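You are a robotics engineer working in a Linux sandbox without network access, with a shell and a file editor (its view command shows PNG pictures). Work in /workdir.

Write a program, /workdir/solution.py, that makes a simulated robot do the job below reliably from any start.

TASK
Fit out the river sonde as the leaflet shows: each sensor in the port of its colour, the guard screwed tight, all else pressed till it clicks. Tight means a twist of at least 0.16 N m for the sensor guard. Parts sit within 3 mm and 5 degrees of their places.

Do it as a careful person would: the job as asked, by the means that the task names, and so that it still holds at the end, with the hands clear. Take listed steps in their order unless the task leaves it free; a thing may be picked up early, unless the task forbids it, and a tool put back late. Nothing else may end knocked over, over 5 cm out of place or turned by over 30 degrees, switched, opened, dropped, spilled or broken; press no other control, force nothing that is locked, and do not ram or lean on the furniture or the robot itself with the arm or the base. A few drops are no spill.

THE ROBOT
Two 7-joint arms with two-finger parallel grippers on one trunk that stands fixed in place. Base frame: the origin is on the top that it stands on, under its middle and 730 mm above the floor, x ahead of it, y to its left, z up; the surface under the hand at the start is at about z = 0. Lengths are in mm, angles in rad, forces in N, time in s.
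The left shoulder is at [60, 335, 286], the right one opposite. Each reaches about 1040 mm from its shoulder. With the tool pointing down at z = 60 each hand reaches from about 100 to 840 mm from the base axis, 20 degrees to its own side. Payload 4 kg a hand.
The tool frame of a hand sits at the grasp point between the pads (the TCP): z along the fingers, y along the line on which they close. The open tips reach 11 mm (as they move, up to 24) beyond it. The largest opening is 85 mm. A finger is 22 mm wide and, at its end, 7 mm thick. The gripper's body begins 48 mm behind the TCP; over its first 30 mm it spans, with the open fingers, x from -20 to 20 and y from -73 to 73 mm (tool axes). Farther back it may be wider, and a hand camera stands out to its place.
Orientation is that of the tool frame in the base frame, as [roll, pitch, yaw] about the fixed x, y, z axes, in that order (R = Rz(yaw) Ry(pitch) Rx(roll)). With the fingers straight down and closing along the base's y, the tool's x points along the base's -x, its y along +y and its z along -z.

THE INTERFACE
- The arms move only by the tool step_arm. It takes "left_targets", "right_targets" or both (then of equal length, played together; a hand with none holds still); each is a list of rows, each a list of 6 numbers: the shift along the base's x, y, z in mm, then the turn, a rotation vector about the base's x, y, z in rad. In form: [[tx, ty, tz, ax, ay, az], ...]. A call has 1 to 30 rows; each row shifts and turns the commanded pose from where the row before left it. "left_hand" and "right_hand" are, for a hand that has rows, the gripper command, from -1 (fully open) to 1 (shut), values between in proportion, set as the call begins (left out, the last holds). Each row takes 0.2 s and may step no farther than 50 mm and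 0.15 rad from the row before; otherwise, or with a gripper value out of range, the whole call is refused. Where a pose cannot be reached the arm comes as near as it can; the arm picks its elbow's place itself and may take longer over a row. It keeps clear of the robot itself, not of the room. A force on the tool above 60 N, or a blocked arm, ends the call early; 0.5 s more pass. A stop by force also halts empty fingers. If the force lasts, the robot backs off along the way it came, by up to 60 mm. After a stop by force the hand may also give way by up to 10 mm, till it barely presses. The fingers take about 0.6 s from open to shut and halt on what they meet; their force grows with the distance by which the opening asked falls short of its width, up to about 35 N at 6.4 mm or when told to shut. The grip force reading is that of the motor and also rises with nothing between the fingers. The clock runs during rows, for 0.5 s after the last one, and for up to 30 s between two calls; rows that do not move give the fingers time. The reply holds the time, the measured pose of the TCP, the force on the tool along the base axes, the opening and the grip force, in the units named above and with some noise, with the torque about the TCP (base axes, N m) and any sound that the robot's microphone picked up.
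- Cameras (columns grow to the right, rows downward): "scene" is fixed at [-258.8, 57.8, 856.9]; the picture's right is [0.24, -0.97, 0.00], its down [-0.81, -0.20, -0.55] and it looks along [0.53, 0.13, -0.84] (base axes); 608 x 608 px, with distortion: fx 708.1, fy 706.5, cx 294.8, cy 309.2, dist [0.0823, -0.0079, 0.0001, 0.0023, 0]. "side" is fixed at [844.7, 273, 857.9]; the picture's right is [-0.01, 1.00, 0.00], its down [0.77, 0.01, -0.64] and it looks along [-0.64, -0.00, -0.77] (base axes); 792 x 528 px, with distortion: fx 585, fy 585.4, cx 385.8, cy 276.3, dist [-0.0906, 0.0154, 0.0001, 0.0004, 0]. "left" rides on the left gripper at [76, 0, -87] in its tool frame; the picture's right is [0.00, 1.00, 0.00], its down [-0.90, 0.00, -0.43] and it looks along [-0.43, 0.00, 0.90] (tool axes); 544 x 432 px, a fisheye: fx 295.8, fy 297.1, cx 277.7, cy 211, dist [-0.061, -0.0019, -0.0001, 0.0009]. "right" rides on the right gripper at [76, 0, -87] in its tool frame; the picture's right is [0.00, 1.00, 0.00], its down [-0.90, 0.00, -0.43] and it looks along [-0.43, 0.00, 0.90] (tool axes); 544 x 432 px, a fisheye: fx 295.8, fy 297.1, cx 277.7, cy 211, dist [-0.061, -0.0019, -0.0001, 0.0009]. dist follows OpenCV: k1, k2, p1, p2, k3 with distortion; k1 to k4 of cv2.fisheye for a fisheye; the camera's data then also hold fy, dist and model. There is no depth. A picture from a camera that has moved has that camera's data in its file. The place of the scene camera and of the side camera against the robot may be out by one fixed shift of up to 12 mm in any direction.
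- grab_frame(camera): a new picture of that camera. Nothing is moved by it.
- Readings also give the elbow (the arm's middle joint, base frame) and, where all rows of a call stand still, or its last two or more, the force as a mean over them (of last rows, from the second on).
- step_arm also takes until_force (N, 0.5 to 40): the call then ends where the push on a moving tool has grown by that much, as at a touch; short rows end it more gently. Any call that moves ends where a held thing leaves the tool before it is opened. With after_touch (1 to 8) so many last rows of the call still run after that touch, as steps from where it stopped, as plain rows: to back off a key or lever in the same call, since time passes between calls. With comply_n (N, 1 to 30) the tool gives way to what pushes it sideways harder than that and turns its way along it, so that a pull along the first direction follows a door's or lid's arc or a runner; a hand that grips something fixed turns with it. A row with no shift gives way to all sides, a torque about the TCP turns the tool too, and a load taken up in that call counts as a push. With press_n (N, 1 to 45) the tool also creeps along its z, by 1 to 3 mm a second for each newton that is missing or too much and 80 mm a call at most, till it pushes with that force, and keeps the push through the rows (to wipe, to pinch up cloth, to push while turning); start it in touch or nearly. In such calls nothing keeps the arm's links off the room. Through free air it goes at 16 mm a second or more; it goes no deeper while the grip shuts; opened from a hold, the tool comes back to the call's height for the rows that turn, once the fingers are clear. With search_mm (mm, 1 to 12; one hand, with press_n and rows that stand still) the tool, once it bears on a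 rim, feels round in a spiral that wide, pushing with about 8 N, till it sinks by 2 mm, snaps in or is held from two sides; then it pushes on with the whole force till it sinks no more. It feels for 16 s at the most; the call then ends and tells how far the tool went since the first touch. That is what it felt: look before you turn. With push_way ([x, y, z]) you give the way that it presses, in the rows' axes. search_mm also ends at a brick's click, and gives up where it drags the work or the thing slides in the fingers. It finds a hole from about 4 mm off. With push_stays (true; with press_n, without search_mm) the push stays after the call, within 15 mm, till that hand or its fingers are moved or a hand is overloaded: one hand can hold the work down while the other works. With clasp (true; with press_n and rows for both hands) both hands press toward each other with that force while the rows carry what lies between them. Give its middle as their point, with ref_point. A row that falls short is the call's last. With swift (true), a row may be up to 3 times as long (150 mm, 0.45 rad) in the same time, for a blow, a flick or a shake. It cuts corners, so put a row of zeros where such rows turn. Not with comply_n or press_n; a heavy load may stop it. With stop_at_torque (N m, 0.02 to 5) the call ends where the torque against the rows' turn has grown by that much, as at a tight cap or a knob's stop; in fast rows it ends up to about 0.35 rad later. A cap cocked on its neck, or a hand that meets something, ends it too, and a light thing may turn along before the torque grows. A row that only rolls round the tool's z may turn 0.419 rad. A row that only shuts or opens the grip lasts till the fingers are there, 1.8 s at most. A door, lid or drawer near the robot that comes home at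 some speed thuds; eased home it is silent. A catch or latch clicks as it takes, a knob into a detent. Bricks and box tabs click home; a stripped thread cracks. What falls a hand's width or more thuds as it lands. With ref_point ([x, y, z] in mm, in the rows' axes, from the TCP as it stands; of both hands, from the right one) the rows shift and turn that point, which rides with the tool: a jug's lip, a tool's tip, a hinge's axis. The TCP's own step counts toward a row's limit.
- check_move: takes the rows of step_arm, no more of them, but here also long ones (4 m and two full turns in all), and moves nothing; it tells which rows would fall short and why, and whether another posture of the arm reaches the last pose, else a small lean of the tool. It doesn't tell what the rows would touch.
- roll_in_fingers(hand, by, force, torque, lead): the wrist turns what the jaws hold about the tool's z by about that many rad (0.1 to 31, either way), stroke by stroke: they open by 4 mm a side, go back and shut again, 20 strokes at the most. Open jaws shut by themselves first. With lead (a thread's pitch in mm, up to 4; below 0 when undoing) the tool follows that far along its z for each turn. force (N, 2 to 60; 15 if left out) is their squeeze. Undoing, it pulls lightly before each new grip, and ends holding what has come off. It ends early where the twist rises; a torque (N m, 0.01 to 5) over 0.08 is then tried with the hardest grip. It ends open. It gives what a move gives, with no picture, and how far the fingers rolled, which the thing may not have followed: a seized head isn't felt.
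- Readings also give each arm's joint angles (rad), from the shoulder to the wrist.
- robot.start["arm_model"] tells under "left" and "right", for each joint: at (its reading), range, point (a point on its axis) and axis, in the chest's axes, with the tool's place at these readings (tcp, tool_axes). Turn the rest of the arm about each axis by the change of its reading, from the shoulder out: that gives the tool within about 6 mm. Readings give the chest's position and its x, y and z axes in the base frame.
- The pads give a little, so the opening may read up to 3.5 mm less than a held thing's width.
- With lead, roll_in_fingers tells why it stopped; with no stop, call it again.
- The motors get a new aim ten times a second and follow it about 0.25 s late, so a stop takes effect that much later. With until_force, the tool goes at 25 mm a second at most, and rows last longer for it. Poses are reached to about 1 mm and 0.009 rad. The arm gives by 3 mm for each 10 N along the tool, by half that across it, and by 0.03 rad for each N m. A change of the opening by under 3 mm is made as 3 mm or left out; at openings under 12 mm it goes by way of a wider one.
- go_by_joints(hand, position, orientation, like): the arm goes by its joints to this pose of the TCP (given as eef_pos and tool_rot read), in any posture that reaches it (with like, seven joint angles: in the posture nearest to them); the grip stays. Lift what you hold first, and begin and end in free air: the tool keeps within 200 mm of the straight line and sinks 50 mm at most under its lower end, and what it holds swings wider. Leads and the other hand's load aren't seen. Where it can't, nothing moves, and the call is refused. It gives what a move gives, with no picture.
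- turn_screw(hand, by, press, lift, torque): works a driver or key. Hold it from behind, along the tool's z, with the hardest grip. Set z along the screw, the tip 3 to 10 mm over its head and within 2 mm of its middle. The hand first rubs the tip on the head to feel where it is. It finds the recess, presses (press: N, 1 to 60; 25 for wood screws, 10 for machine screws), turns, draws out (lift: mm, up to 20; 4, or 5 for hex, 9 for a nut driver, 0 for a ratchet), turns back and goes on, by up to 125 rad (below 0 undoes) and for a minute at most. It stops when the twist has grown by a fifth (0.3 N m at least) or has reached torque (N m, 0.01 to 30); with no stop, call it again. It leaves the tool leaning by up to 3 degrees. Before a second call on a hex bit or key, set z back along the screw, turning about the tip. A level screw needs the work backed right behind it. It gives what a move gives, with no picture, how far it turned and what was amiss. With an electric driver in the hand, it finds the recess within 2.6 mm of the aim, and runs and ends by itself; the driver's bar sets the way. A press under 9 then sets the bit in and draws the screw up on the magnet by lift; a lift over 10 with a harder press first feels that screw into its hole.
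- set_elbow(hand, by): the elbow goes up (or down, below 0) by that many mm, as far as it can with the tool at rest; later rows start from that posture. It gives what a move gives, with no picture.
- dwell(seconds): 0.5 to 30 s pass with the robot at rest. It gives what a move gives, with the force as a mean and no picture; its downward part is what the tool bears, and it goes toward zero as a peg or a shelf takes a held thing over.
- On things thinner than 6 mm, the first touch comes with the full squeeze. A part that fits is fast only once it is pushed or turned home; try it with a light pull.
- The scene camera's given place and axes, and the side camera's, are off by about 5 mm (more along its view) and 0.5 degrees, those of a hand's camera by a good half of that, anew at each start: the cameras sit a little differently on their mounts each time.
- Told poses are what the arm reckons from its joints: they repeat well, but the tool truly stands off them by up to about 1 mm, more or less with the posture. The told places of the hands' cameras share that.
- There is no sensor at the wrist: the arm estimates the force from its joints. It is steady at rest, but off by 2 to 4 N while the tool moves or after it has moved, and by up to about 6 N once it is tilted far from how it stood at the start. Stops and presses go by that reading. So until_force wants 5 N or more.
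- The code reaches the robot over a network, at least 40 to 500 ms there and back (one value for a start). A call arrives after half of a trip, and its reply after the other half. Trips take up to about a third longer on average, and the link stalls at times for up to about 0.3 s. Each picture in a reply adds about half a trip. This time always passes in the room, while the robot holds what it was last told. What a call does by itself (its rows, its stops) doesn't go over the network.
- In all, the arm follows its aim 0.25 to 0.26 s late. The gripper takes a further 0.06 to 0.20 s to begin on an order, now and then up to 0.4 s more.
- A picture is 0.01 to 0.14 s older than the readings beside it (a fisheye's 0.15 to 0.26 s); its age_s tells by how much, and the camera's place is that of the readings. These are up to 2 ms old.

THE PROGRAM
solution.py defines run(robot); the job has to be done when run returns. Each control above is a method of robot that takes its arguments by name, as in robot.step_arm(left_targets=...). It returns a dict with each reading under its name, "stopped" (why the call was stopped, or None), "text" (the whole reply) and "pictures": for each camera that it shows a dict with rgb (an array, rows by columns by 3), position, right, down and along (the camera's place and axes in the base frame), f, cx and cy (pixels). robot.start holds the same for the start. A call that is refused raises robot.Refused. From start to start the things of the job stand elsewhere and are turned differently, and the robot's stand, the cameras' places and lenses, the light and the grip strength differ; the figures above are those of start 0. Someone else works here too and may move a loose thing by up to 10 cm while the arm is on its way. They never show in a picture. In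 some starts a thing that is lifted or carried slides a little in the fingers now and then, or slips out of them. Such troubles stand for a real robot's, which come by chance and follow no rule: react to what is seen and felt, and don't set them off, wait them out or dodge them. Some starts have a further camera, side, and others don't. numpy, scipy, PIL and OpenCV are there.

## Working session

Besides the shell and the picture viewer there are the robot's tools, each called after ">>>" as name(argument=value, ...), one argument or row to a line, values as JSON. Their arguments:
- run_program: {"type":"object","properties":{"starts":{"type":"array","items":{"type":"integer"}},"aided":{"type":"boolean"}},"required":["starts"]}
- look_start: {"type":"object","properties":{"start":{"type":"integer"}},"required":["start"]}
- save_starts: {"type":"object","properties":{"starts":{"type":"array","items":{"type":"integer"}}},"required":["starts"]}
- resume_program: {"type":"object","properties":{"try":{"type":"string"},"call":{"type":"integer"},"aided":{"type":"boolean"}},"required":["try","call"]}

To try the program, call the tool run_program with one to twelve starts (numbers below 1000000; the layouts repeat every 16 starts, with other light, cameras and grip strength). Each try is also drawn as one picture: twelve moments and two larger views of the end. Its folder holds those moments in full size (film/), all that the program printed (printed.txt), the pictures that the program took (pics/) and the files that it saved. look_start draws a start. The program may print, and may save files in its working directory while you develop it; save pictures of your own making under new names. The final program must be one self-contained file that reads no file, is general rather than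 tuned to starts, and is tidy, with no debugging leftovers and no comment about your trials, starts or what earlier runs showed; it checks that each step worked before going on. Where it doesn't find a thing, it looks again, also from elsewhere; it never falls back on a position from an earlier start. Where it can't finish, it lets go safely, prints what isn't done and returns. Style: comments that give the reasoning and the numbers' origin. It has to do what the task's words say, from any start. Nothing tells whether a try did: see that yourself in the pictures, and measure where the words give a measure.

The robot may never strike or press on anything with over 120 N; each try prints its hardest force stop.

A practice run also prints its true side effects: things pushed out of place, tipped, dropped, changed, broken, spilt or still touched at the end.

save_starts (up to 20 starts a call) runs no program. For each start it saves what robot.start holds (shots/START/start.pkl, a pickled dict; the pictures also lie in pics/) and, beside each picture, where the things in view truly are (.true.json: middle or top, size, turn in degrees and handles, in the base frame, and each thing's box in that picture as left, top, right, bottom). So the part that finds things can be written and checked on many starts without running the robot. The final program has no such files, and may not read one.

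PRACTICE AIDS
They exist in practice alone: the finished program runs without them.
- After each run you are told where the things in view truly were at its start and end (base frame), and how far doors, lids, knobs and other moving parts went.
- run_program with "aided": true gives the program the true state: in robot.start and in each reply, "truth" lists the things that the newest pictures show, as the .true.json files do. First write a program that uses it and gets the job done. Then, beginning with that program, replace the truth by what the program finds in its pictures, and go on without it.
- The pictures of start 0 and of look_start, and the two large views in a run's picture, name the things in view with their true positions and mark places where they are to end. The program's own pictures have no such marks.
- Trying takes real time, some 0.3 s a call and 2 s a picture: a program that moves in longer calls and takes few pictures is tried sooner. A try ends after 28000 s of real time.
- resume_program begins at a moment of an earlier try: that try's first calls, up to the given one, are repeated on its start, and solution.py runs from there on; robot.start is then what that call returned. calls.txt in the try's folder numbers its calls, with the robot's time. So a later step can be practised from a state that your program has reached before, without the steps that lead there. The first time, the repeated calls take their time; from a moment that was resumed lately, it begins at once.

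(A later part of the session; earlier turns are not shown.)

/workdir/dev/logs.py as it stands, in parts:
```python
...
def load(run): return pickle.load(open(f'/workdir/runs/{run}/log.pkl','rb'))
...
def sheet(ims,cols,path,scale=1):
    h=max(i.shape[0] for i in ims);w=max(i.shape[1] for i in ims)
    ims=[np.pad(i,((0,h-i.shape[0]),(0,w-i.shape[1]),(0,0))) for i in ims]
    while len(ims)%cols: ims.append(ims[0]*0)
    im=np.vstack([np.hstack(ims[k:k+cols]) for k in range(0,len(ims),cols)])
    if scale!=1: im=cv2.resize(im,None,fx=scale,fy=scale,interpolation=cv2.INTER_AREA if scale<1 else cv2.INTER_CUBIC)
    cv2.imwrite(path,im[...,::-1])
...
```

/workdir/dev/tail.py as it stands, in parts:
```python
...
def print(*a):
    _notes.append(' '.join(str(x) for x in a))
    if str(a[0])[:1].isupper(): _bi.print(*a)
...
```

```bash
cd /workdir; cat src/20_view.py
```

```text
# --------------------------------------------------------------------------
# Pictures. Only the hand cameras are used: they can be taken to wherever a
# thing is, and their errors are those of the arm that has to reach it.
# --------------------------------------------------------------------------
CAMERA = np.array([76.0, 0.0, -87.0])     # in tool axes
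# Half of the open gripper's outline, with a margin, in focal lengths from the picture's middle.
GRIPPER_OUTLINE = np.array([[0, 0.52], [0.21, 0.52], [0.34, 0.46], [0.28, 0.3], [0.28, 0.1], [0.43, 0.1],
                            [0.57, 0.27], [0.74, 0.29], [1.0, 0.55], [1.0, 0.8], [0, 0.8]])
# Where the four colours lie on the colour wheel once the bench is balanced to grey.
HUES = {"red": 0 * DEG, "yellow": 45 * DEG, "green": 136 * DEG, "blue": -134 * DEG}
WHEEL = np.array([[2, -1, -1] / np.sqrt(6), [0, 1, -1] / np.sqrt(2)])


# Features: each takes pixels in units of the bench's colour.
def light(rgb):
    return rgb.mean(-1)


def dark(rgb):
    """1 for black plastic, 0 for the bench even in shadow (over 0.7 of its usual light)."""
    return np.clip((0.72 - light(rgb)) / 0.3, 0, 1)


def cream(rgb):
    """Paper and the wiper's head are lighter and yellower than anything grey."""
    return np.log(light(rgb) + 0.05) + 3 * (rgb[..., 0] - rgb[..., 2]) / (light(rgb) + 0.15)


def grain(rgb):
    """Steel is lighter than the bench from one side and darker from another, so only the
    direction of its edges is used: the cosine and sine of twice the angle across them."""
    dy, dx = np.gradient(cv2.GaussianBlur(np.log(light(rgb) + 0.05), (0, 0), 0.8))
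    return np.stack([dx * dx - dy * dy, 2 * dx * dy], -1) / (dx * dx + dy * dy + 0.012 ** 2)[..., None]


def tinted(colour):
    """Linear in the pixel, so that a blurred edge stays where it is."""
    way = level(HUES[colour])[:2] @ WHEEL
    return lambda rgb: rgb @ way


def coloured(colour):
    """1 for this colour, 0 for grey and for hues over 34 degrees away."""
    def feature(rgb):
        along, aside = (rgb @ (level(HUES[colour] + k * np.pi / 2)[:2] @ WHEEL) for k in (0, 1))
        return np.clip((along - 1.5 * np.abs(aside)) / (light(rgb) + 0.15) / 0.35, 0, 1)
    return feature


# What makes an edge: a feature, its least fall per pixel, and whether a rise will do as well.
Edge = namedtuple("Edge", "feature least either_way", defaults=[False])


class View:
    """A hand camera's picture, and the way between places and pixels."""

    def __init__(self, picture, arm):
        # The picture's own place wanders by a millimetre against the tool's, so
        # the camera is taken to ride rigidly on the tool as that is read.
        self.arm, self.tool = arm, arm.pose
        self.told_place, self.told_axes = in_room(self.tool, arm.camera)
        self.f = np.array([picture["f"], picture["fy"]])
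        self.middle = np.array([picture["cx"], picture["cy"]])
        self.dist = picture["dist"]
        rgb = np.asarray(picture["rgb"], np.float32)
        self.clear = np.zeros(rgb.shape[:2], np.uint8)
        cv2.circle(self.clear, tuple(self.middle.astype(int).tolist()), int(0.96 * self.f[0]), 1, -1)
        for side in (1, -1):
            cv2.fillPoly(self.clear, [(GRIPPER_OUTLINE * [side, 1] * self.f + self.middle).astype(np.int32)], 0)
        self.rgb = rgb / np.maximum(np.median(rgb[self.clear > 0], axis=0), 1)

    @property
    def place(self):
        return self.told_place + self.told_axes @ self.arm.mount[:3]

    def pixels(self, points):
        q = (np.asarray(points, float) - self.place) @ (self.told_axes @ spin(self.arm.mount[3:]))
        r = np.hypot(q[..., 0], q[..., 1]) + 1e-9
        angle = np.minimum(np.arctan2(r, q[..., 2]), 1.6)
        radius = angle * np.polyval(list(self.dist[::-1]) + [1], angle ** 2)
        return q[..., :2] * (radius / r)[..., None] * self.f + self.middle

    def at(self, pixels, picture=None):
        """The colours, or a feature's values, at rows and columns of pixels, and whether each is in the clear."""
        u, v = np.moveaxis(pixels.astype(np.float32), -1, 0)
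        return (cv2.remap(self.rgb if picture is None else picture, u, v, cv2.INTER_LINEAR, borderMode=cv2.BORDER_REPLICATE),
                cv2.remap(self.clear, u, v, cv2.INTER_NEAREST) > 0)

    def hide(self, points):
        """Strikes the convex body with these points on its outline off the picture."""
        pixels = self.pixels(points).reshape(-1, 2)
        pixels = pixels[np.linalg.norm((pixels - self.middle) / self.f, axis=1) < 1.25]
        if len(pixels) > 2:
            cv2.fillConvexPoly(self.clear, cv2.convexHull(pixels.astype(np.int32)), 0)

    def hide_ball(self, centre, radius):
        self.hide(circle(centre, unit(centre - self.place), radius, 12)[0])

    def edges(self, edge, points, outward, reach):
        """Searches up to `reach` pixels across an outline for the steepest fall of a
        feature: the pixels found, the ways searched and where there was an edge."""
        start = self.pixels(points)
        way = unit(self.pixels(points + 0.2 * outward) - start)
        steps = np.arange(-reach - 2, reach + 2.01, 0.25)
        line, beside = start[:, None] + steps[:, None] * way[:, None], way[:, None, ::-1] * [1, -1]
        profile = edge.feature(np.mean([self.at(line + k * beside)[0] for k in (-1, 0, 1)], axis=0))
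        fall = -4 * gaussian_filter1d(profile, 3, axis=1, order=1, mode="nearest")
        fall = np.abs(fall) if edge.either_way else fall
        rows, k = np.arange(len(start)), 8 + fall[:, 8:-8].argmax(1)
        before, peak, after = fall[rows, k - 1], fall[rows, k], fall[rows, k + 1]
        shift = steps[k] + 0.25 * np.clip(0.5 * (before - after) / np.minimum(before - 2 * peak + after, -1e-9), -1, 1)
        inside = ((start > 3) & (start < np.array(self.clear.shape[::-1]) - 4)).all(1)
        return start + shift[:, None] * way, way, inside & (peak > edge.least) & (peak >= np.maximum(before, after))


# Outlines: points, and at each a way that leads out of the region.
def circle(centre, axis, radius, n=36):
    a, b = across(axis)
    angles = np.linspace(0, 2 * np.pi, n, endpoint=False)[:, None]
    radial = np.cos(angles) * a + np.sin(angles) * b
    return centre + radius * radial, radial


def facing(eye, base, axis, radius, share):
    """Ways out from a cylinder's axis to the side that the eye sees; a share of 1 or -1 gives its edges."""
    to_eye = eye - base - ((eye - base) @ axis) * axis
    angles = np.arccos(min(radius / np.linalg.norm(to_eye), 0.99)) * np.asarray(share, float)[:, None]
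    return np.cos(angles) * unit(to_eye) + np.sin(angles) * np.cross(axis, unit(to_eye))


def flanks(eye, base, axis, radius, low, high, n=14):
    radial = np.repeat(facing(eye, base, axis, radius, [-1, 1]), n, axis=0)
    return base + np.tile(np.linspace(low, high, n), 2)[:, None] * axis + radius * radial, radial


def arc(eye, base, axis, radius, height, outward, n=11, far=False):
    """The near (or far) half of a cylinder's rim; the region ends there along outward * axis."""
    radial = facing(eye, base, axis, radius, np.linspace(-0.7, 0.7, n)) * (-1 if far else 1)
    return base + height * axis + radius * radial, np.tile(outward * axis, (n, 1))


def line(a, b, outward, n=8):
    return np.linspace(a, b, n), np.tile(outward, (n, 1))


def fit(outlines, spread, reaches):
    """Moves a model's outlines onto the edges in the pictures. outlines(x) lists
    (view, edge, points, ways out); x is expected to be zero, give or take
    `spread`. Returns x and the share of the outlines that lies on an edge."""
    spread = np.asarray(spread, float)
    x = np.zeros(len(spread))
    for reach in reaches:
        found = [view.edges(*outline, reach) for view, *outline in outlines(x)]
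        pixels, ways, sharp = (np.concatenate(column) for column in zip(*found))

        def gaps(x):
            model = np.vstack([view.pixels(points) for view, _, points, _ in outlines(x)])
            return ((model - pixels) * ways).sum(1)

        def costs(x):
            # Neighbouring points share their errors, so each counts as good to a
            # pixel only, and one that has found some other edge counts for little.
            gap = gaps(x)[sharp]
            return np.r_[gap / (1 + (gap / (0.3 * reach)) ** 2) ** 0.35, x / spread]

        x = least_squares(costs, x, x_scale=spread, max_nfev=12).x
    return x, np.mean(sharp & (np.abs(gaps(x)) < 1))


class Area:
    """A grid over the bench, on which the views vote for a thing's place."""

    def __init__(self, views, middle=(320, 60), reach=(420, 560), margin=0, cell=2.0):
        """A thing's middle is sought within `reach`; the grid goes on by `margin` for the rest of it."""
        self.views, self.cell = views, cell
        x, y = np.meshgrid(*(np.arange(-r - margin, r + margin, cell) for r in np.broadcast_to(reach, 2)))
        self.points = np.stack([x + middle[0], y + middle[1], 0 * x], -1)
        self.free = (np.abs(np.stack([x, y], -1)) <= reach).all(-1)
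        self.seen = {}

    def layer(self, feature, z):
        """A feature at this height, averaged over the views. Only what truly is at that
        height coincides in all of them; a lone witness among several counts for less."""
        if z not in self.seen:
            self.seen[z] = [view.at(view.pixels(self.points + z * UP)) for view in self.views]
        total = sum((feature(rgb).T * clear.T).T for rgb, clear in self.seen[z])
        count = sum(clear.astype(np.float32) for _, clear in self.seen[z])
        return (total.T / np.maximum(count, min(len(self.views), 1.5)).T).T.astype(np.float32)

    def match(self, stencils, angles=(0.0,), blur=2.0):
        """The score, place and angle at which the stencils gather the most.
        Each is a layer, followed by pairs of points and their weight in all."""
        best = (-np.inf, None, None)
        for angle in angles:
            score = 0
            for layer, *parts in stencils:
                points = np.vstack([points for points, _ in parts])
                weights = np.concatenate([np.ones(len(points)) * weight / len(points) for points, weight in parts])
                cells = np.round(points @ spin(UP * angle).T / self.cell).astype(int)
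                half = np.abs(cells).max(0)
                kernel = np.zeros((2 * half[1] + 1, 2 * half[0] + 1), np.float32)
                np.add.at(kernel, (cells[:, 1] + half[1], cells[:, 0] + half[0]), weights)
                score = score + cv2.filter2D(layer, -1, kernel, borderType=cv2.BORDER_CONSTANT)
            score = np.where(self.free, cv2.GaussianBlur(score, (0, 0), blur / self.cell), -1)
            k = np.unravel_index(score.argmax(), score.shape)
            best = max(best, (float(score[k]), self.points[k], angle), key=lambda b: b[0])
        return best


def patch(xs, ys):
    return np.array([(x, y, 0.0) for x in xs for y in ys])


def ring(radius, n=12):
    return circle(np.zeros(3), UP, radius, n)[0]
```

```bash
cd /workdir; cat src/30_find.py
```

```text
# --------------------------------------------------------------------------
# Finding things. A part's pose is (base, axes): the base is the middle of the
# end that goes on first, z runs from there along the part, and the wiper's x
# is the way its brush points. A search gives a score, 1 at the very best, and
# a rough pose; a fit makes that exact.
# --------------------------------------------------------------------------
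# The ports as the leaflet shows them from above, by their bearing from the way the brush points.
PORT_BEARINGS = {"red": 45 * DEG, "blue": 135 * DEG, "green": -135 * DEG, "yellow": -45 * DEG}
ORIGIN = np.zeros(3)


def port(sonde, name):
    middle, angle = sonde
    return middle + (PORT_R * level(angle + PORT_BEARINGS[name]) if name in COLOURS else 0)


def pointing(axis):
    """The axes of a part whose top is that way; its y is level."""
    return spin(UP * bearing(axis)) @ spin([0, np.arccos(np.clip(axis[2], -1, 1)), 0])


def upright(pose):
    return bool(pose[1][2, 2] > 0.8)


def along_part(pose, mm):
    return pose[0] + mm * pose[1][:, 2]


def end_for_end(pose, length):
    return along_part(pose, length), pose[1] @ np.diag([1.0, -1, -1])


def slot(holder, k):
    """The holder has four holes for sensors and then a narrower one for the wiper."""
    middle, angle = holder
    return at_height(middle + (k - 2) * HOLDER_PITCH * level(angle), HOLDER_FLOOR)


def search_leaflet(area, facing_angle):
    """By its outline: paper within, none before its lower edge or past its slanted sides."""
    def paper(z):
        return np.clip(area.layer(cream, z), -0.1, 0.45)

    along, half = np.arange(-200, 201, 4), LEAFLET_W / 2
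    stencils = [(paper(2.0), (patch([4, 8], along), 1.2), (patch([-6, -10], along), -1.2))]
    for z in (20.0, 60.0, 100.0, 140.0):
        stencils.append((paper(z), (patch([LEAFLET_LEAN * z], [6 - half, half - 6]), 0.25),
                         (patch([LEAFLET_LEAN * z], [-10 - half, half + 10]), -0.25)))
    score, foot, angle = area.match(stencils, facing_angle + np.arange(-44, 45, 2) * DEG, blur=3)
    return score, (foot, level(angle))


def search_sonde(area):
    stencils = [(area.layer(coloured(c), RING_Z), (port((ORIGIN, 0.0), c) + ring(RING_R - 2), 0.25)) for c in COLOURS]
    score, middle, angle = area.match(stencils, np.arange(-180, 180, 10) * DEG)
    return score, (middle + RING_Z * UP, angle)


def sleeve_layer(area, colour, z=HOLDER_FLOOR):
    return np.mean([area.layer(coloured(colour), z + s) for s in (40.0, 54.0, 68.0)], axis=0)


def search_holder(area, filled):
    """By its five holes. A sensor shows a sleeve from the side and a black cap from
    above, the wiper a cream head, and an empty hole is a black dot."""
    sleeves = np.max([sleeve_layer(area, colour) for colour in COLOURS], axis=0)
    caps, holes = area.layer(dark, HOLDER_FLOOR + SENSOR_LEN), area.layer(dark, HOLDER_Z)
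    head = np.clip(area.layer(cream, HOLDER_FLOOR + WIPER_LEN), -0.2, 0.6)
    stencils = []
    for layer, slots, within, around in ((sleeves, [k for k in range(4) if filled[k]], 0.2, -0.1),
                                         (caps, [k for k in range(4) if filled[k]], 0.12, -0.12),
                                         (head, [4] if filled[4] else [], 0.2, -0.2),
                                         (holes, [k for k in range(5) if not filled[k]], 0.2, -0.2)):
        centres = [at_height(slot((ORIGIN, 0.0), k), 0) for k in slots]
        if centres:
            stencils.append((layer, *[(c + ring(2.5), within) for c in centres],
                             *[(c + ring(12), around) for c in centres]))
    score, middle, angle = area.match(stencils, np.arange(-180, 180, 4) * DEG)
    return score, (middle, angle)


def sort_sensors(area, holder):
    """Which colour stands in which of the holder's holes."""
    near = [np.linalg.norm((area.points - slot(holder, k))[..., :2], axis=-1) < 8 for k in range(4)]
    votes = {colour: [layer[cells].mean() for cells in near]
             for colour in COLOURS for layer in [sleeve_layer(area, colour)]}
    return list(max(itertools.permutations(COLOURS), key=lambda order: sum(votes[c][k] for k, c in enumerate(order))))


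def search_sensor(area, colour, z):
    """Upright, with its base at this height."""
    sleeve, cap = sleeve_layer(area, colour, z), area.layer(dark, z + SENSOR_LEN)
    score, place, _ = area.match([(sleeve, (ring(4), 0.7)), (cap, (ring(4), 0.3), (ring(9), -0.3))], blur=1)
    return score, (place + z * UP, np.eye(3))


def search_wiper(area, z):
    """Upright: a cream disc with a cream arm, and grey beside them."""
    hub, brush = (np.clip(area.layer(cream, z + s), -0.2, 0.7) for s in (WIPER_LEN, BRUSH_TOP))
    stencils = [(hub, (ring(4.5), 0.7), (ring(10), -0.7)),
                (brush, (patch(range(10, 21), [-1, 1]), 0.5), (patch(range(10, 21), [-6, 6]), -0.5))]
    score, place, angle = area.match(stencils, np.arange(-180, 180, 6) * DEG, blur=1)
    axes = spin(UP * angle) @ spin([0, WIPER_SAG * (z < HOLDER_Z), 0])
    return score, (place + (z + WIPER_LEN) * UP - WIPER_LEN * axes[:, 2], axes)


def search_guard(area):
    """Lying on the bench: a black oblong with light all round. Its ends are told apart later."""
    along, aside = np.arange(-56, 57, 4), np.arange(-24, 25, 4)
    stencil = (area.layer(dark, GUARD_R), (patch(along, aside), 1), (patch(along, [-39, -35, 35, 39]), -0.8),
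               (patch([-80, -74, 74, 80], aside), -0.4))
    score, middle, angle = area.match([stencil], np.arange(0, 180, 6) * DEG)
    return score, (middle + GUARD_R * UP - GUARD_LEN / 2 * level(angle), pointing(level(angle)))


def search_sinker(area):
    """Upright on the bench: edges square to the radius, all round its face."""
    ways, rim = area.layer(grain, SINKER_H), ring(SINKER_FACE_R, 72)
    double = level(2 * bearing(rim.T))
    score, middle, _ = area.match([(ways[..., k].copy(), (rim, double[:, k])) for k in (0, 1)], blur=1.5)
    return score, (middle, np.eye(3))


def marks_of(name):
    """What a part shows however it lies, as pairs of points: (weight, feature, within, without), the feature
    being 1 within, and 0 without if that is given. Its z runs along it, its x square to the line of sight."""
    def sides(within, without, low, high):
        zs = np.linspace(low, high, 2 + (high - low) // 16)
        return [np.array([(side * x, 0.0, z) for side in (1, -1) for z in zs]) for x in (within, without)]

    def ends(*pairs):
        return np.array(pairs, float).T[..., None] * UP

    def hub(rgb):
        return (np.log(rgb.min(-1) + 0.05) + 3 * np.clip(rgb[..., 0] - rgb[..., 2], -0.1, 0.1)) / 0.3

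    def steel(rgb):
        return -np.log(light(rgb) + 0.05) / 0.12      # round steel has dark flanks under any light

    def patterned(rgb):
        return np.maximum(np.linalg.norm(grain(rgb), axis=-1), dark(rgb))

    if name in COLOURS:
        tint = coloured(name)
        return [(0.55, tint, *sides(2, 11, 33, 71)), (0.25, tint, *ends((33, 23), (71, 81))), (0.2, dark, *ends((78, 21)))]
    if name == "wiper":
        return [(0.25, hub, *sides(3, 12, 96, 98)), (0.25, hub, *ends((97, 108), (92, 78))),
                (0.4, steel, *sides(2.8, 7.5, 14, 72)), (0.1, steel, *ends((14, -8)))]
    if name == "guard":
        return [(0.7, dark, *sides(24, 36, 6, 116)), (0.3, dark, *ends((10, -20), (112, 142)))]
    # The rim of whichever face is up, with the pairs along the edge, and a plain face within it.
    rim, radial = circle(SINKER_H * UP, UP, (SINKER_FACE_R + SPIGOT_FACE_R) / 2, 20)
    return [(1.0, grain, rim, rim + np.cross(UP, radial)), (-0.7, patterned, (rim - np.tile([[8], [16]], (10, 1)) * radial))]


def search_fallen(views, name, length, place, reach, likely=()):
    """A part in any attitude near a place: random poses, and the likely ones,
    are bred toward its marks. They are handled as rows of middle and axis."""
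    marks, random, n = marks_of(name), np.random.default_rng(0), 40000 if reach < 50 else 200000
    pictures = [{feature: feature(view.rgb) for feature in {mark[1] for mark in marks}} for view in views]

    def scores(poses, blur):
        total, axis = 0, unit(poses[:, 3:])
        for view, picture in zip(views, pictures):
            aside = unit(np.cross(axis, poses[:, :3] - view.place))
            axes = np.stack([aside, np.cross(axis, aside), axis], 1)
            for weight, feature, *pair in marks:
                blurred = cv2.GaussianBlur(picture[feature], (0, 0), blur * view.f[0] / np.linalg.norm(view.place - place))
                pixels = [view.pixels(poses[:, None, :3] + (points - length / 2 * UP) @ axes) for points in pair]
                value, clear = view.at(pixels[0], blurred)
                if feature is grain:
                    du, dv = np.moveaxis(unit(pixels[1] - pixels[0]), -1, 0)
                    value = value[..., 0] * (dv * dv - du * du) - value[..., 1] * 2 * du * dv
                elif len(pair) > 1:
                    value = value - view.at(pixels[1], blurred)[0]
                total = total + weight * (np.clip(value, -1, 1) * clear).mean(1) / len(views)
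        # Nothing is under the bench, and seen edge-on any straight edge would pass for the sinker.
        total += np.minimum(poses[:, 2] - length / 2 * np.abs(axis[:, 2]), 0) / 20
        return total - (name == "sinker") * (axis[:, 2] < 0.8)

    # Most things come to rest flat and low, but some lean or land on others.
    flat = np.array([0.15, 0.15, 0]) if name == "sinker" else np.array([1, 1, 0.2])
    axis = unit(random.normal(size=(n, 3)) * np.where(random.random((n, 1)) < 0.8, flat, 1) + UP * (name == "sinker"))
    low = length / 2 * np.abs(axis[:, 2]) + (GUARD_R if name == "guard" else 0)
    rise = random.exponential(np.where(random.random(n) < 0.8, 10, 60))
    middle = place + random.uniform(-reach, reach, (n, 3))
    poses = np.c_[middle[:, :2], middle[:, 2] if reach < 50 else low + rise, axis]
    poses = np.vstack([poses] + [np.r_[base + length / 2 * axes[:, 2], axes[:, 2]] for base, axes in likely])
    for scatter, keep in ((5, 2000), (4, 1000), (3, 500), (2, 300), (1.4, 200), (1, 100), (0.6, 100)):
        score = np.concatenate([scores(some, scatter / 2.5) for some in np.array_split(poses, len(poses) // 20000 + 1)])
        best = poses[np.argsort(-score)[:keep]]
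        poses = np.vstack([best] + [best + random.normal(0, scatter, best.shape) / [1, 1, 1, 40, 40, 40] for _ in range(15)])
    axis = unit(best[0, 3:])
    return score.max(), (best[0, :3] - length / 2 * axis, pointing(axis))


def outlines_of(name, view, pose, guess, held):
    """The edges that a part shows to a view. Which they are goes by the guess, so it holds throughout a fit."""
    base, (front, side, axis) = pose[0], pose[1].T
    along, stands = (view.place - guess[0]) @ guess[1][:, 2], upright(guess)

    def rod(radius):
        return view.place, base, axis, radius

    # Capped, or the bright plate's edge would outdo that of a black thing beside it.
    black = Edge(lambda rgb: -np.minimum(light(rgb), 0.85), 0.03)
    if name in COLOURS:
        free = held or not stands      # else the holder hides the start of its sleeve
        sleeve, low = Edge(tinted(name), 0.015), SLEEVE[0] if free else HOLDER_Z - HOLDER_FLOOR + 4
        lines = [(sleeve, flanks(*rod(SENSOR_R), low + 2, SLEEVE[1] - 2)), (sleeve, arc(*rod(SENSOR_R), SLEEVE[1], 1))]
        lines.append((sleeve, arc(*rod(SENSOR_R), low, -1)) if free else (black, arc(*rod(SENSOR_R), SENSOR_LEN, 1, 22, far=True)))
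    elif name == "wiper" and (along < BRUSH_LOW or not stands):
        steel, hub = Edge(light, 0.015, True), Edge(cream, 0.04)
        lines = [(steel, flanks(*rod(SHAFT_R), 14, 78, 12)), (hub, arc(*rod(HUB_R), BRUSH_LOW, -1, far=along < BRUSH_LOW))]
        if not held:
            lines += [(hub, flanks(*rod(HUB_R), BRUSH_TOP + 2, WIPER_LEN - 2, 6)),
                      (hub, arc(*rod(HUB_R), WIPER_LEN, 1, far=along > WIPER_LEN))]
    elif name == "wiper":
        end = base + BRUSH_LOW * axis + BRUSH_REACH * front
        lines = [(Edge(light, 0.03, True), arc(*rod(HUB_R - 0.5), WIPER_LEN, 1, far=True)),
                 (Edge(light, 0.05), line(end - 2 * side, end + 2 * side, front))]
        for way in (side, -side):
            # Where a side of the brush's arm shows, the outline is its lower edge.
            shows = (view.place - base) @ way > BRUSH_WIDTH / 2
            corner = end + BRUSH_WIDTH / 2 * way + (0 if shows else BRUSH_TOP - BRUSH_LOW) * axis
            lines.append((Edge(light, 0.02, True), line(corner - 8 * front, corner, way, 10)))
    elif name == "guard":
        foot = [flanks(*rod(RIB_R), 3, TOP_BAND - 3, 8), arc(*rod(GUARD_R), 0, -1, 15, far=along < 0)]
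        top = [flanks(*rod(RIB_R), GUARD_LEN - TOP_BAND + 3, GUARD_LEN - 3, 8),
               arc(*rod(GUARD_R), GUARD_LEN, 1, 15, far=along > GUARD_LEN)]
        # In the hand, the end away from the camera is behind the gripper.
        lines = [(black, outline) for outline in (foot + top if not held else foot if along < GUARD_LEN / 2 else top)]
    else:
        steel = Edge(light, 0.008, True)
        height, radius = (SINKER_H, SINKER_FACE_R) if axis[2] > 0 else (0.0, SPIGOT_FACE_R)
        lines = [(steel, circle(base + height * axis, axis, radius, 48)), (steel, arc(*rod(SINKER_R), SPIGOT_H, -1, 15))]
    return [(view, edge, *outline) for edge, outline in lines]


def brush_turn(view, pose):
    """How far the wiper has spun from this pose. Its shaft has edges like those of
    the brush's arm, so the arm is sought by its yellow tint, which holds in shadow."""
    def tint(ys, angle):
        points = (patch(np.arange(12, BRUSH_REACH, 0.5), ys) + BRUSH_TOP * UP) @ (pose[1] @ spin(UP * angle)).T
        rgb = view.at(view.pixels(pose[0] + points[None]))[0]
        return np.mean((light(rgb) - rgb[..., 2]) / (light(rgb) + 0.1))

    return max(np.arange(-40, 41) * DEG, key=lambda a: tint(np.linspace(-2.5, 2.5, 7), a) - tint([-4.5, -3.5, 3.5, 4.5], a))


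def fit_part(name, views, pose, pivot, axes, spread, reaches, held=False):
    """Fits a pose that may shift along the given axes and turn round them at the pivot."""
    def moved(x):
        turn = spin(axes @ x[3:])
        return pivot + axes @ x[:3] + turn @ (pose[0] - pivot), turn @ pose[1]

    x, share = fit(lambda x: [o for view in views for o in outlines_of(name, view, moved(x), pose, held)], spread, reaches)
    return share, moved(x), x


def calibrate(arm, views, sonde):
    """Finds the camera's error on its mount together with the sonde's place, from
    the ports' rings as seen from several sides. Returns the share that fits."""
    def outlines(x):
        arm.mount, arm.sonde = x[:6], (sonde[0] + x[6:9], sonde[1] + x[9])
        return [(view, Edge(tinted(c), 0.02), *circle(port(arm.sonde, c), UP, RING_R + x[10], 16))
                for view in views for c in COLOURS]

    # The mount is said to be off by about 3 mm and 0.3 degrees; the face's height is known.
    x, share = fit(outlines, [3, 3, 4] + [0.3 * DEG] * 3 + [10, 10, 0.3, 10 * DEG, 0.3], (12, 6, 3, 2))
    outlines(x)
    return share


def right_way_round(views, pose):
    """The guard's pose with the longer band at its base. At 27 mm from an end the short
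    band has given way to windows, while the long one still looks as it does at 20."""
    base, axis, change = pose[0], pose[1][:, 2], np.zeros(2)
    for view in views:
        surface = base + GUARD_R * facing(view.place, base, axis, GUARD_R, np.linspace(-0.8, 0.8, 49))
        for k, (end, inward) in enumerate(((0, 1), (GUARD_LEN, -1))):
            band, between = (surface[:, None] + (end + inward * s[:, None]) * axis for s in (np.r_[19:23], np.r_[26:29]))
            band, between = (np.log(light(view.at(view.pixels(p))[0]) + 0.1).mean(1) for p in (band, between))
            change[k] += np.abs(gaussian_filter1d(between - band, 1.0)).mean()
    return pose if change[0] < change[1] else end_for_end(pose, GUARD_LEN)
```

```bash
cd /workdir/dev; cat k7.py; echo ------; cat mkres.py; echo -----; cat drop.py; echo ----; cat mkdrop.sh; echo; cat b_drag.py; echo ----; cat tail.py
```

```text
"planning for fallen parts with drags"
from k3 import *
import os,time
MODE=os.environ.get('MODE','')
_mg=S.moving_grips
def mg(name,pose):
    G=_mg(name,pose)
    if name in('guard','sinker'): return G
    return [g for g in G if (g.width==80 and 'E' in MODE) or (g.width<80 and (g.dislike<2 or 'C' in MODE))]
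S.moving_grips=mg
REAL={2:((246,98,6),(1,0,0)),8:((279.4,190.1,12.5),(-.95,-.26,-.15)),9:((192,128.6,6),(.84,-.54,0))}
def one(a):
    n,name=a;job,F=setup(n,name);p=fallen(job,name,np.random.default_rng(n))
    if n in REAL and name=='red':
        c,ax=map(np.array,REAL[n]);ax=S.unit(ax);p=(c-40*ax,S.pointing(ax))
        for k,q in enumerate(['green','red','blue','yellow','wiper']):
            if q in('green','blue','wiper'): job.note(q,(S.slot(job.holder,k),S.spin(S.UP*(job.holder[1]+np.pi/2))))
    job.note(name,p);r=plan(job,name);im=picture(job,name);T=0
    for k in range(2):
        if r!='-': break
        t=time.time();W=sum(job.drags(name).values(),[]);T=time.time()-t
        if not W: break
        job.note(name,min(W,key=lambda w:w[0])[1]);r=plan(job,name)
        if r!='-': r='12'[k]
    return r,im if r=='-' else None,T
if __name__=='__main__':
    from multiprocessing import Pool
    ims=[]
    for name in sys.argv[2:]:
        with Pool(2) as p: R=p.map(one,[(n,name) for n in range(int(sys.argv[1]))])
        s=''.join(r[0] for r in R);print(name,s,{c:s.count(c) for c in 'DAE12-'},max(r[2] for r in R));ims+=[r[1] for r in R if r[1] is not None][:12]
    sheet(ims[:24],6,'o.png')
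------
"mkres.py RUN NAME body.py : a solution that goes on in RUN's state, NAME being astray"
from off import *
import base64,subprocess
run,name,body=sys.argv[1:4]
L,V,J=prepared(run);st=dict(L[0][2]);st['pictures']={k:{a:b for a,b in p.items() if a!='rgb'} for k,p in st['pictures'].items()};st.pop('truth',0)
arms={v.arm.side:(v.arm.mount,v.arm.sonde) for v in V}
for v in V[:10]: J.masked(v)
A=S.Area(V[:10],J.sonde[0][:2],490);h=S.search_holder(A,[True]*5)[1];slots=S.sort_sensors(A,h)+['wiper']
import json
T={}
for n,k,r in L[:60]: T.update(truth(r))
g=S.right_way_round(V[:10],S.search_guard(A)[1]);k=S.search_sinker(A)[1]
if 'guard' in T:
    c=np.array(T['guard']['centre']);g=S.at_rest('guard',c,g[1][:,2])
def plain(x):
    if isinstance(x,np.ndarray): return ('__a',x.tolist())
    if isinstance(x,dict): return {a:plain(b) for a,b in x.items()}
    if isinstance(x,(list,tuple)): return type(x)(plain(b) for b in x)
    return x.item() if isinstance(x,np.generic) else x
open('/tmp/res.py','w').write(f'''
def _un(x):
    if isinstance(x,tuple) and x and isinstance(x[0],str) and x[0]=='__a': return np.array(x[1])
    if isinstance(x,dict): return {{a:_un(b) for a,b in x.items()}}
    if isinstance(x,(list,tuple)): return type(x)(_un(b) for b in x)
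    return x
_ST=_un({plain((st,arms,J.room.leaflet,h,slots,g,k))!r})
{open(body).read()}
def _run(robot):
    st,arms,leaf,h,slots,g,k=_ST;robot.start=st;job=Job(robot);name={name!r}
    job.arm.call("step_arm",right_targets=STILL,left_targets=STILL)
    for a in job.arms: a.mount,a.sonde=arms[a.side];a.aim=a.pose
    s=job.arm.sonde;job.room.leaflet,job.room.bench=leaf,(s[0],level(s[1]));job.note_sonde(s)
    job.holder,job.slots=h,slots;job.room.things["holder"]=Body(*h,HOLDER_HALF,0,HOLDER_Z)
    for i,n in enumerate(slots): job.note(n,(slot(h,i),spin(UP*(h[1]+np.pi/2))))
    job.note("guard",g);job.note("sinker",k)
    for n in PARTS:
        job.astray.add(n);del job.loose[n],job.room.things[n]
        if n==name: break
        job.placed.append(n);job.done.append(n);job.note(n,job.seat(job.arm,n,0.))
    try: body(job,name)
    except Trouble as t: print("Stopped",t)
''')
subprocess.run(['/workdir/dev/build.sh','dev/tail.py','/tmp/res.py'])
-----

# ---- development only: drops parts once each, somewhere on their way ----
_DROP=DROPLIST
_N={'optical sensor':'yellow','turbidity sensor':'red','pH sensor':'blue','conductivity sensor':'green','sensor wiper':'wiper','sensor guard':'guard','steel sinker':'sinker'}
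_put=Job.put_on;_ff=Job.find_fallen
def _put_on(self,name):
    if not hasattr(self,'_g'):
        self._g=np.random.default_rng(int(abs(sum(self.arm.robot.start['left_eef_pos']))*1000+self.views[0].f[0]*100));self._left=list(_DROP)
    if name in self._left:
        self._left.remove(name);arm=self.arm;st=arm.step
        def cut(rows,opening=None,**k):
            n=int(self._g.integers(0,max(len(rows)-1,1))); del arm.step
            if n: st(rows[:n])
            st(rows[n:n+3],opening=PARTS[name].wide); st(STILL*6)
            print("drop",name,n,len(rows),arm.pose[0].round())
            raise Trouble("dropped "+name)
        arm.step=cut
    try: _put(self,name)
    finally: self.arm.__dict__.pop('step',None)
def _find(self,name,*a):
    _ff(self,name,*a)
    T=[t for t in self.arm.readings.get('truth',[]) if _N.get(t['name'])==name]
    print('truth',name,[(t['centre'],t['yaw'],t['tilt']) for t in T])
Job.put_on=_put_on;Job.find_fallen=_find
----
#!/bin/bash
# mkdrop.sh name name ...
cd /workdir; L=$(python3 -c "import sys;print(sys.argv[1:])" "$@"); sed "s/DROPLIST/$L/" dev/drop.py > /tmp/drop_x.py; dev/build.sh dev/tail.py /tmp/drop_x.py

def body(job,name):
    arm=job.arms[0];job.use(arm)
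    def tr(): 
        r=arm.robot.grab_frame(camera=arm.side);return [(t['centre'],t['yaw']) for t in r.get('truth',[]) if 'turbid' in t['name']]
    p=np.array([255.,100,12]);R=tool_axes(0.)
    R=tool_axes(90*DEG)
    tool=(p+FINGERTIPS*UP,R)
    arm.go_to_best([[raised(tool,100)]],opening=0,hand=SLIM_HAND)
    arm.settle(*raised(tool,100));arm.reach(arm.aim[0]+raised(tool,8)[0]-arm.pose[0]);arm.settle(*raised(tool,8))
    print("Touch",arm.creep(arm.aim[0]-16*UP,6,1),arm.pose[0],arm.readings['right_wrist_force'],tr())
    for k in range(3):
        r=arm.step([[4,0,0,0,0,0]]*5,press_n=8)
        print("Drag",arm.pose[0],arm.readings['right_wrist_force'],r['stopped'],tr())
    arm.move(*raised(arm.aim,100),mm=10);print("End",tr())
----

# ---- development only: records every call, and keeps the chatter in a file ----
import pickle as _pk, traceback as _tb, builtins as _bi
_notes=[]
def print(*a):
    _notes.append(' '.join(str(x) for x in a))
    if str(a[0])[:1].isupper(): _bi.print(*a)
class _Rec:
    def __init__(s, r): s._r=r; s.start=r.start; s.Refused=r.Refused; s.log=[('start',{},r.start)]
    def __getattr__(s, n):
        f=getattr(s._r,n)
        def g(**k):
            try: rep=f(**k)
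            except s._r.Refused as e:
                s.log.append((n,k,{'refused':str(e)})); raise
            s.log.append((n,k,rep)); _notes.append(len(s.log)-1); return rep
        return g
_run=run
def run(robot):
    r=_Rec(robot)
    try: _run(r)
    except Exception: _bi.print(_tb.format_exc()[-900:])
    finally:
        _pk.dump(r.log,open('log.pkl','wb'))
        i=0
        with open('notes.txt','w') as f:
            for n in _notes:
                if isinstance(n,int): i=n
                else: f.write('%d %s\n'%(i,n))
```

```bash
cd /workdir/dev; cat k3.py; echo; ls ../runs | tail -30; ls ../runs/024_start8 | head; grep -n "truth\|Trouble\|near\|far" ../runs/024_start8/notes.txt | head -20
```

```text
"""Planning alone for one fallen part; draws the cases that fail."""
import kin,sys,numpy as np,cv2
from kin import S,LAY,Fake,fallen
from logs import sheet
def setup(n,name):
    L=LAY[n%16];F=Fake(S,n%16);job=S.Job(F);S.print=lambda *a:0
    job.room.leaflet,job.room.bench=L['leaflet'],(L['sonde'][0],S.level(L['sonde'][1]));job.note_sonde(L['sonde'])
    for a in job.arms: a.sonde=L['sonde']
    job.holder=L['holder'];job.room.things['holder']=S.Body(*L['holder'],S.HOLDER_HALF,0,37)
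    order=list(S.PARTS)
    for k,p in enumerate(['green','red','blue','yellow','wiper']): job.note(p,(S.slot(L['holder'],k),np.eye(3)))
    job.note('guard',L['guard']);job.note('sinker',L['sinker'])
    for p in order[:order.index(name)]: job.placed.append(p);job.note(p,job.seat(job.arm,p,0))
    job.astray.add(name);return job,F
def plan(job,name):
    pose=job.loose[name];turns=S.spin(np.arange(0,360,15)[:,None]*S.DEG*S.UP)
    for d in(True,False):
        w=sum((job.takings(a,name,[(pose[0],pose[1]@t) for t in turns],d) for a in job.arms),[])
        if w: return 'D' if d else 'E' if min(w,key=lambda x:x[0])[2].width==80 else 'A'
    return '-'
def picture(job,name):
    x,y=np.meshgrid(np.arange(600,-100,-2.5),np.arange(450,-300,-2.5),indexing='ij');im=np.full(x.shape+(3,),255,np.uint8)
    for z,c in((6,200),(30,150),(80,90)): im[job.room.distance(np.stack([x,y,0*x+z],-1),(name,'bench'))<0]=c
    px=lambda p:(int((450-p[1])/2.5),int((600-p[0])/2.5));p=job.loose[name];P=S.PARTS[name]
    cv2.line(im,px(p[0]),px(S.along_part(p,P.length)),(255,0,0),max(2,int(P.radius*.8)));cv2.circle(im,px(p[0]),2,(0,0,255),-1)
    for s in(335,-335): cv2.circle(im,px((60,s)),20,(0,0,0),-1)
    return im
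def one(a):
    n,name=a;job,F=setup(n,name);job.note(name,fallen(job,name,np.random.default_rng(n)));r=plan(job,name)
    return r,picture(job,name) if r=='-' else None
if __name__=='__main__':
    from multiprocessing import Pool
    ims=[]
    for name in sys.argv[2:]:
        with Pool(2) as p: R=p.map(one,[(n,name) for n in range(int(sys.argv[1]))])
        s=''.join(r for r,_ in R);print(name,s,{c:s.count(c) for c in 'DAE-'});ims+=[i for _,i in R if i is not None][:12]
    sheet(ims[:24],6,'o.png')

021_start40
022_start30
022_start35
022_start48
022_start50
023_start0
023_start1
023_start2
023_start3
023_start4
023_start5
024_start2
024_start3
024_start6
024_start7
024_start8
024_start9
025_start52
025_start53
025_start54
025_start55
025_start56
025_start57
025_start58
025_start59
025_start60
025_start61
025_start62
025_start63
026_start2
calls.txt
film
film.png
log.pkl
notes.txt
pics
printed.txt
solution.py
12:92 Trouble: dropped red
16:110 far red 0.92 [254. 182.  14.]
17:121 near red [0.96] [257.  184.    9.5] [0.95 0.26 0.15]
18:121 truth red [([279.0, 190.0, 12.0], -89.0, 99)]
19:121 Trouble: neither arm can take the red sensor
23:136 far red 0.98 [277. 190.  13.]
24:151 near red [0.91] [279.4 190.1  12.6] [-0.95 -0.26 -0.15]
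25:151 truth red [([279.0, 190.0, 12.0], -89.0, 99)]
26:151 Trouble: neither arm can take the red sensor
30:166 far red 0.91 [279. 191.  12.]
31:180 near red [0.89] [279.4 190.1  12.4] [-0.95 -0.26 -0.15]
32:180 truth red [([279.0, 190.0, 12.0], -89.0, 99)]
33:180 Trouble: neither arm can take the red sensor
37:195 far red 0.65 [299. 111.  87.]
38:208 near red [0.2] [298.5 113.2  86.3] [ 0.02  0.11 -0.99]
39:208 far red 0.22 [178.  28.  36.]
40:208 truth red [([279.0, 190.0, 12.0], -89.0, 99)]
44:220 far red 0.61 [286. 113.  50.]
45:234 near red [0.45] [292.3 105.   76.4] [-0.26 -0.53 -0.81]
46:234 far red 0.22 [168.  11.  18.]
```

```bash
cd /workdir/dev; cat > /tmp/v.py <<'E'
import sys; sys.path.insert(0,'/workdir/dev')
from logs import *
ims=[]
for run,lo,hi in (('024_start8',110,122),('024_start9',108,123),('024_start2',108,121)):
    L=load(run)
    P=[(i,r['pictures'][k['camera']]['rgb']) for i,(n,k,r) in enumerate(L) if n=='grab_frame' and lo<=i<=hi]
    print([i for i,_ in P]); ims+=[p for _,p in P[-3:]]
sheet(ims,3,'/workdir/dev/o.png')
E
python3 /tmp/v.py; grep -n "def " logs.py off.py; cat kin.py
```

```text
[110, 114, 118, 121]
[110, 115, 120]
[108, 113, 118]
logs.py:2:def load(run): return pickle.load(open(f'/workdir/runs/{run}/log.pkl','rb'))
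logs.py:3:def pics(log):
logs.py:10:def sheet(ims,cols,path,scale=1):
logs.py:17:def survey(n): return load(glob.glob(f'/workdir/runs/01[12]_start{n}')[0].split('/')[-1])
logs.py:18:def show(log,a=0,b=None,name=None):
off.py:8:    def __init__(s,side): s.side=side; s.mount=np.zeros(6)
off.py:9:def views(log,arms=None):
off.py:20:def truth(r): return {NAMES.get(t['name'],t['name']):t for t in r.get('truth',[])}
off.py:21:def draw(v,outl,z=4,pad=25,gain=150):
off.py:29:def calibrated(run,c=None):
off.py:38:def episodes(V):
off.py:52:def prepared(run):
"""The whole job on a kinematic stand-in, perception stubbed: do the routes exist?"""
import sys,pickle,time,types,numpy as np
sys.path[:0]=['/workdir','/workdir/dev']
import solution as S
from fake import Fake
np.set_printoptions(precision=2,suppress=True,linewidth=170)
LAY=pickle.load(open('/workdir/dev/layouts.pkl','rb'))
for n in (0,8,10):
    b,R=LAY[n]['guard'];LAY[n]['guard']=(b+122*R[:,2],R@np.diag([1.,-1,-1]))
def foot(L):
    "capsules (a,b,r) of the things"
    m=L['sonde'][0];f,i=L['leaflet'];y=np.cross(S.UP,i);g,R=L['guard']
    return dict(sonde=[(m-20*S.level(L['sonde'][1]+np.pi/2),m+20*S.level(L['sonde'][1]+np.pi/2),60)],leaflet=[(f+d*i-190*y,f+d*i+190*y,25) for d in(22,60,100,140)],
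      holder=[(S.slot(L['holder'],0),S.slot(L['holder'],4),26)],guard=[(g+20*R[:,2],g+102*R[:,2],33)],sinker=[(L['sinker'][0],L['sinker'][0],29)],
      trunk=[(np.array([0,0,0.]),np.array([0,0,0.]),65)],cols=[(np.array([60,s,0.]),np.array([60,s,0.]),75) for s in(335,-335)])
def free(L,name,gap=12):
    F=foot(L);P=np.vstack([np.linspace(a,b,20) for a,b,r in F[name]])[:,:2];r0=F[name][0][2]
    m,an=L['sonde'];d=(P-m[:2])@S.level(an)[:2]
    return d.min()>-210 and all((S.to_segment(P,a[:2],b[:2])-r-r0).min()>gap for k in F if k!=name for a,b,r in F[k])
def layout(n):
    L=dict(LAY[n%16])
    if n<16: return L
    g=np.random.default_rng(n)
    for name in g.permutation(['holder','guard','sinker'])[:1 if n<1000 else 3]:
        for _ in range(200):
            M=dict(L);d=g.uniform(30,100)*S.level(g.uniform(0,6.3))
            if name=='holder': M[name]=(L[name][0]+d,L[name][1]+g.uniform(-.3,.3))
            elif name=='sinker': M[name]=(L[name][0]+d,L[name][1])
            else:
                b,R=L[name];R2=S.spin(S.UP*g.uniform(-3.1,3.1)*(n>=1000))@R;M[name]=(b+61*R[:,2]+d-61*R2[:,2],R2)
            if free(M,name): L=M;break
    return L
import warnings;warnings.simplefilter('ignore')
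class V:
    def hide_ball(s,*a): pass
    def __init__(s,p,arm): s.arm=arm;s.tool=arm.pose;s.place=S.in_room(s.tool,arm.camera)[0]
import os
FALL=os.environ.get('FALL','')
_Area=S.Area
class Ar(_Area):
    def layer(s,f,z): return np.ones(s.points.shape[:2],np.float32)
def fallen(job,name,g):
    m=job.sonde[0];P=S.PARTS[name]
    while True:
        c=m+g.normal(0,110,3)+[-20,0,0];an=g.uniform(0,6.3)
        if name=='sinker': pose=S.at_rest(name,c,-S.UP)
        else: pose=S.at_rest(name,c,S.level(an))
        if name!='sinker' and g.random()<float(os.environ.get('WALL',.35)):
            b=job.room.things[g.choice(['holder','plate'])];k=int(g.integers(2)) if b.top<20 else 1;sg=g.choice([-1,1])
            off=np.zeros(3);off[k]=sg*(b.half[k]+P.radius+g.uniform(0,6));off[1-k]=g.uniform(-1,1)*b.half[1-k]
            pose=S.at_rest(name,b.middle+S.spin(S.UP*b.angle)@off,S.level(b.angle+(k==0)*np.pi/2+g.choice([0,np.pi])))
        pts=np.linspace(pose[0],S.along_part(pose,P.length),20)
        if name in('guard',): pts=pts[4:-4]
        cols=min(np.linalg.norm(pts[:,:2]-[60,s],axis=1).min() for s in(335,-335))
        if job.room.distance(pts,(name,'bench')).min()>=P.radius-.01 and cols>60+P.radius and pts[:,0].min()>20: return pose
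def play(n,verbose=False):
    L=layout(n%16 if FALL else n);F=Fake(S,n%16);msgs=[];g=np.random.default_rng(n)
    S.print=lambda *a:(print(*a) if verbose else 0,msgs.append(' '.join(map(str,a))) if str(a[0])[0].isupper() else None)
    S.View=V;S.Area=Ar;S.Job.masked=lambda s,v:v
    S.search_sonde=lambda a:(1,L['sonde']);S.search_leaflet=lambda a,b:(1,L['leaflet']);S.search_holder=lambda a,b:(1,L['holder'])
    S.sort_sensors=lambda a,h:['green','red','blue','yellow']
    S.search_guard=lambda a:(1,L['guard']);S.search_sinker=lambda a:(1,L['sinker']);S.right_way_round=lambda v,p:p
    def cal(arm,v,s): arm.sonde=L['sonde'];return 1
    S.calibrate=cal
    if not hasattr(S.Arm,'_cr'): S.Arm._cr=S.Arm.creep;S.Job._att=S.Job.attempt;S.Job._note=S.Job.note;S.Job._fetch=S.Job.grasp
    true={}
    def note(s,name,pose): true[name]=pose;s._note(name,pose)
    S.Job.note=note
    S.Job.find_fallen=lambda s,name,*a:s.note(name,true[name])
    def sight(s,name,*a):
        p=s.loose[name]
        if name=='wiper' and S.upright(p) and name in s.astray and not hasattr(s,'spun'): s.spun=1;s.note(name,(p[0],S.spin(S.UP*g.uniform(0,6.3))))
        return s.loose[name]
    S.Job.sight=sight
    S.fit_part=lambda name,views,pose,*a,**k:(1,pose,np.zeros(6))
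    S.brush_turn=lambda *a:0
    S.Job.holding=lambda s:True
    def cr(s,p,force=8,mm=5):
        if job.hold is not None and force!=8:
            z=job.base_z()+p[2]-s.aim[0][2];seat=S.PARTS[job.cur].seat
            s.move(job.down_to(max(z,seat)));s.clicked=force>15 and job.cur!='sinker';return z<seat
        s.clicked|=force>30;return s._cr(p,force,mm)
    S.Arm.creep=cr
    def fetch(s,name):
        d=s._fetch(name);arms.append(s.arm.side[0]+('' if d else 'E' if s.grip.width==80 else 'A'));return d
    S.Job.grasp=fetch
    def att(s,name,*a):
        s.cur=name;arms.append(' '+name[:2]+':')
        if FALL and (FALL=='all' or name in FALL):
            s.astray.add(name);p=fallen(s,name,g);s.note(name,p)
            try: s._att(name)
            except S.Trouble:
                arms.append('FAIL'+str((S.along_part(p,S.PARTS[name].length/2)[:2].round().tolist(),round(S.bearing(p[1][:,2])/S.DEG))));del msgs[-11:]
                s.hold=None;s.arm.hand=S.OPEN_HAND;s.placed.append(name);s.note(name,s.seat(s.arm,name,0))
        else: s._att(name)
    S.Job.attempt=att;arms=[]
    S.Job.guard_height=lambda s,*a:68
    job=S.Job(F);t=time.time()
    try: job.work();ok='ok'
    except S.Trouble as e: ok='FAIL '+str(e)
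    return job,F,f"{n} {ok} {''.join(arms)} t={F.r['t']:.0f} jumps={F.jumps} cpu={time.time()-t:.0f} {[m[9:] for m in msgs] or ''}"
def one(n): return play(n)[2]
if __name__=='__main__':
    from multiprocessing import Pool
    ns=[]
    for a in sys.argv[1:]: ns+=list(range(*map(int,a.split(':')))) if ':' in a else [int(a)]
    with Pool(2) as p:
        for r in p.imap(one,ns): print(r[:400],flush=True)
```

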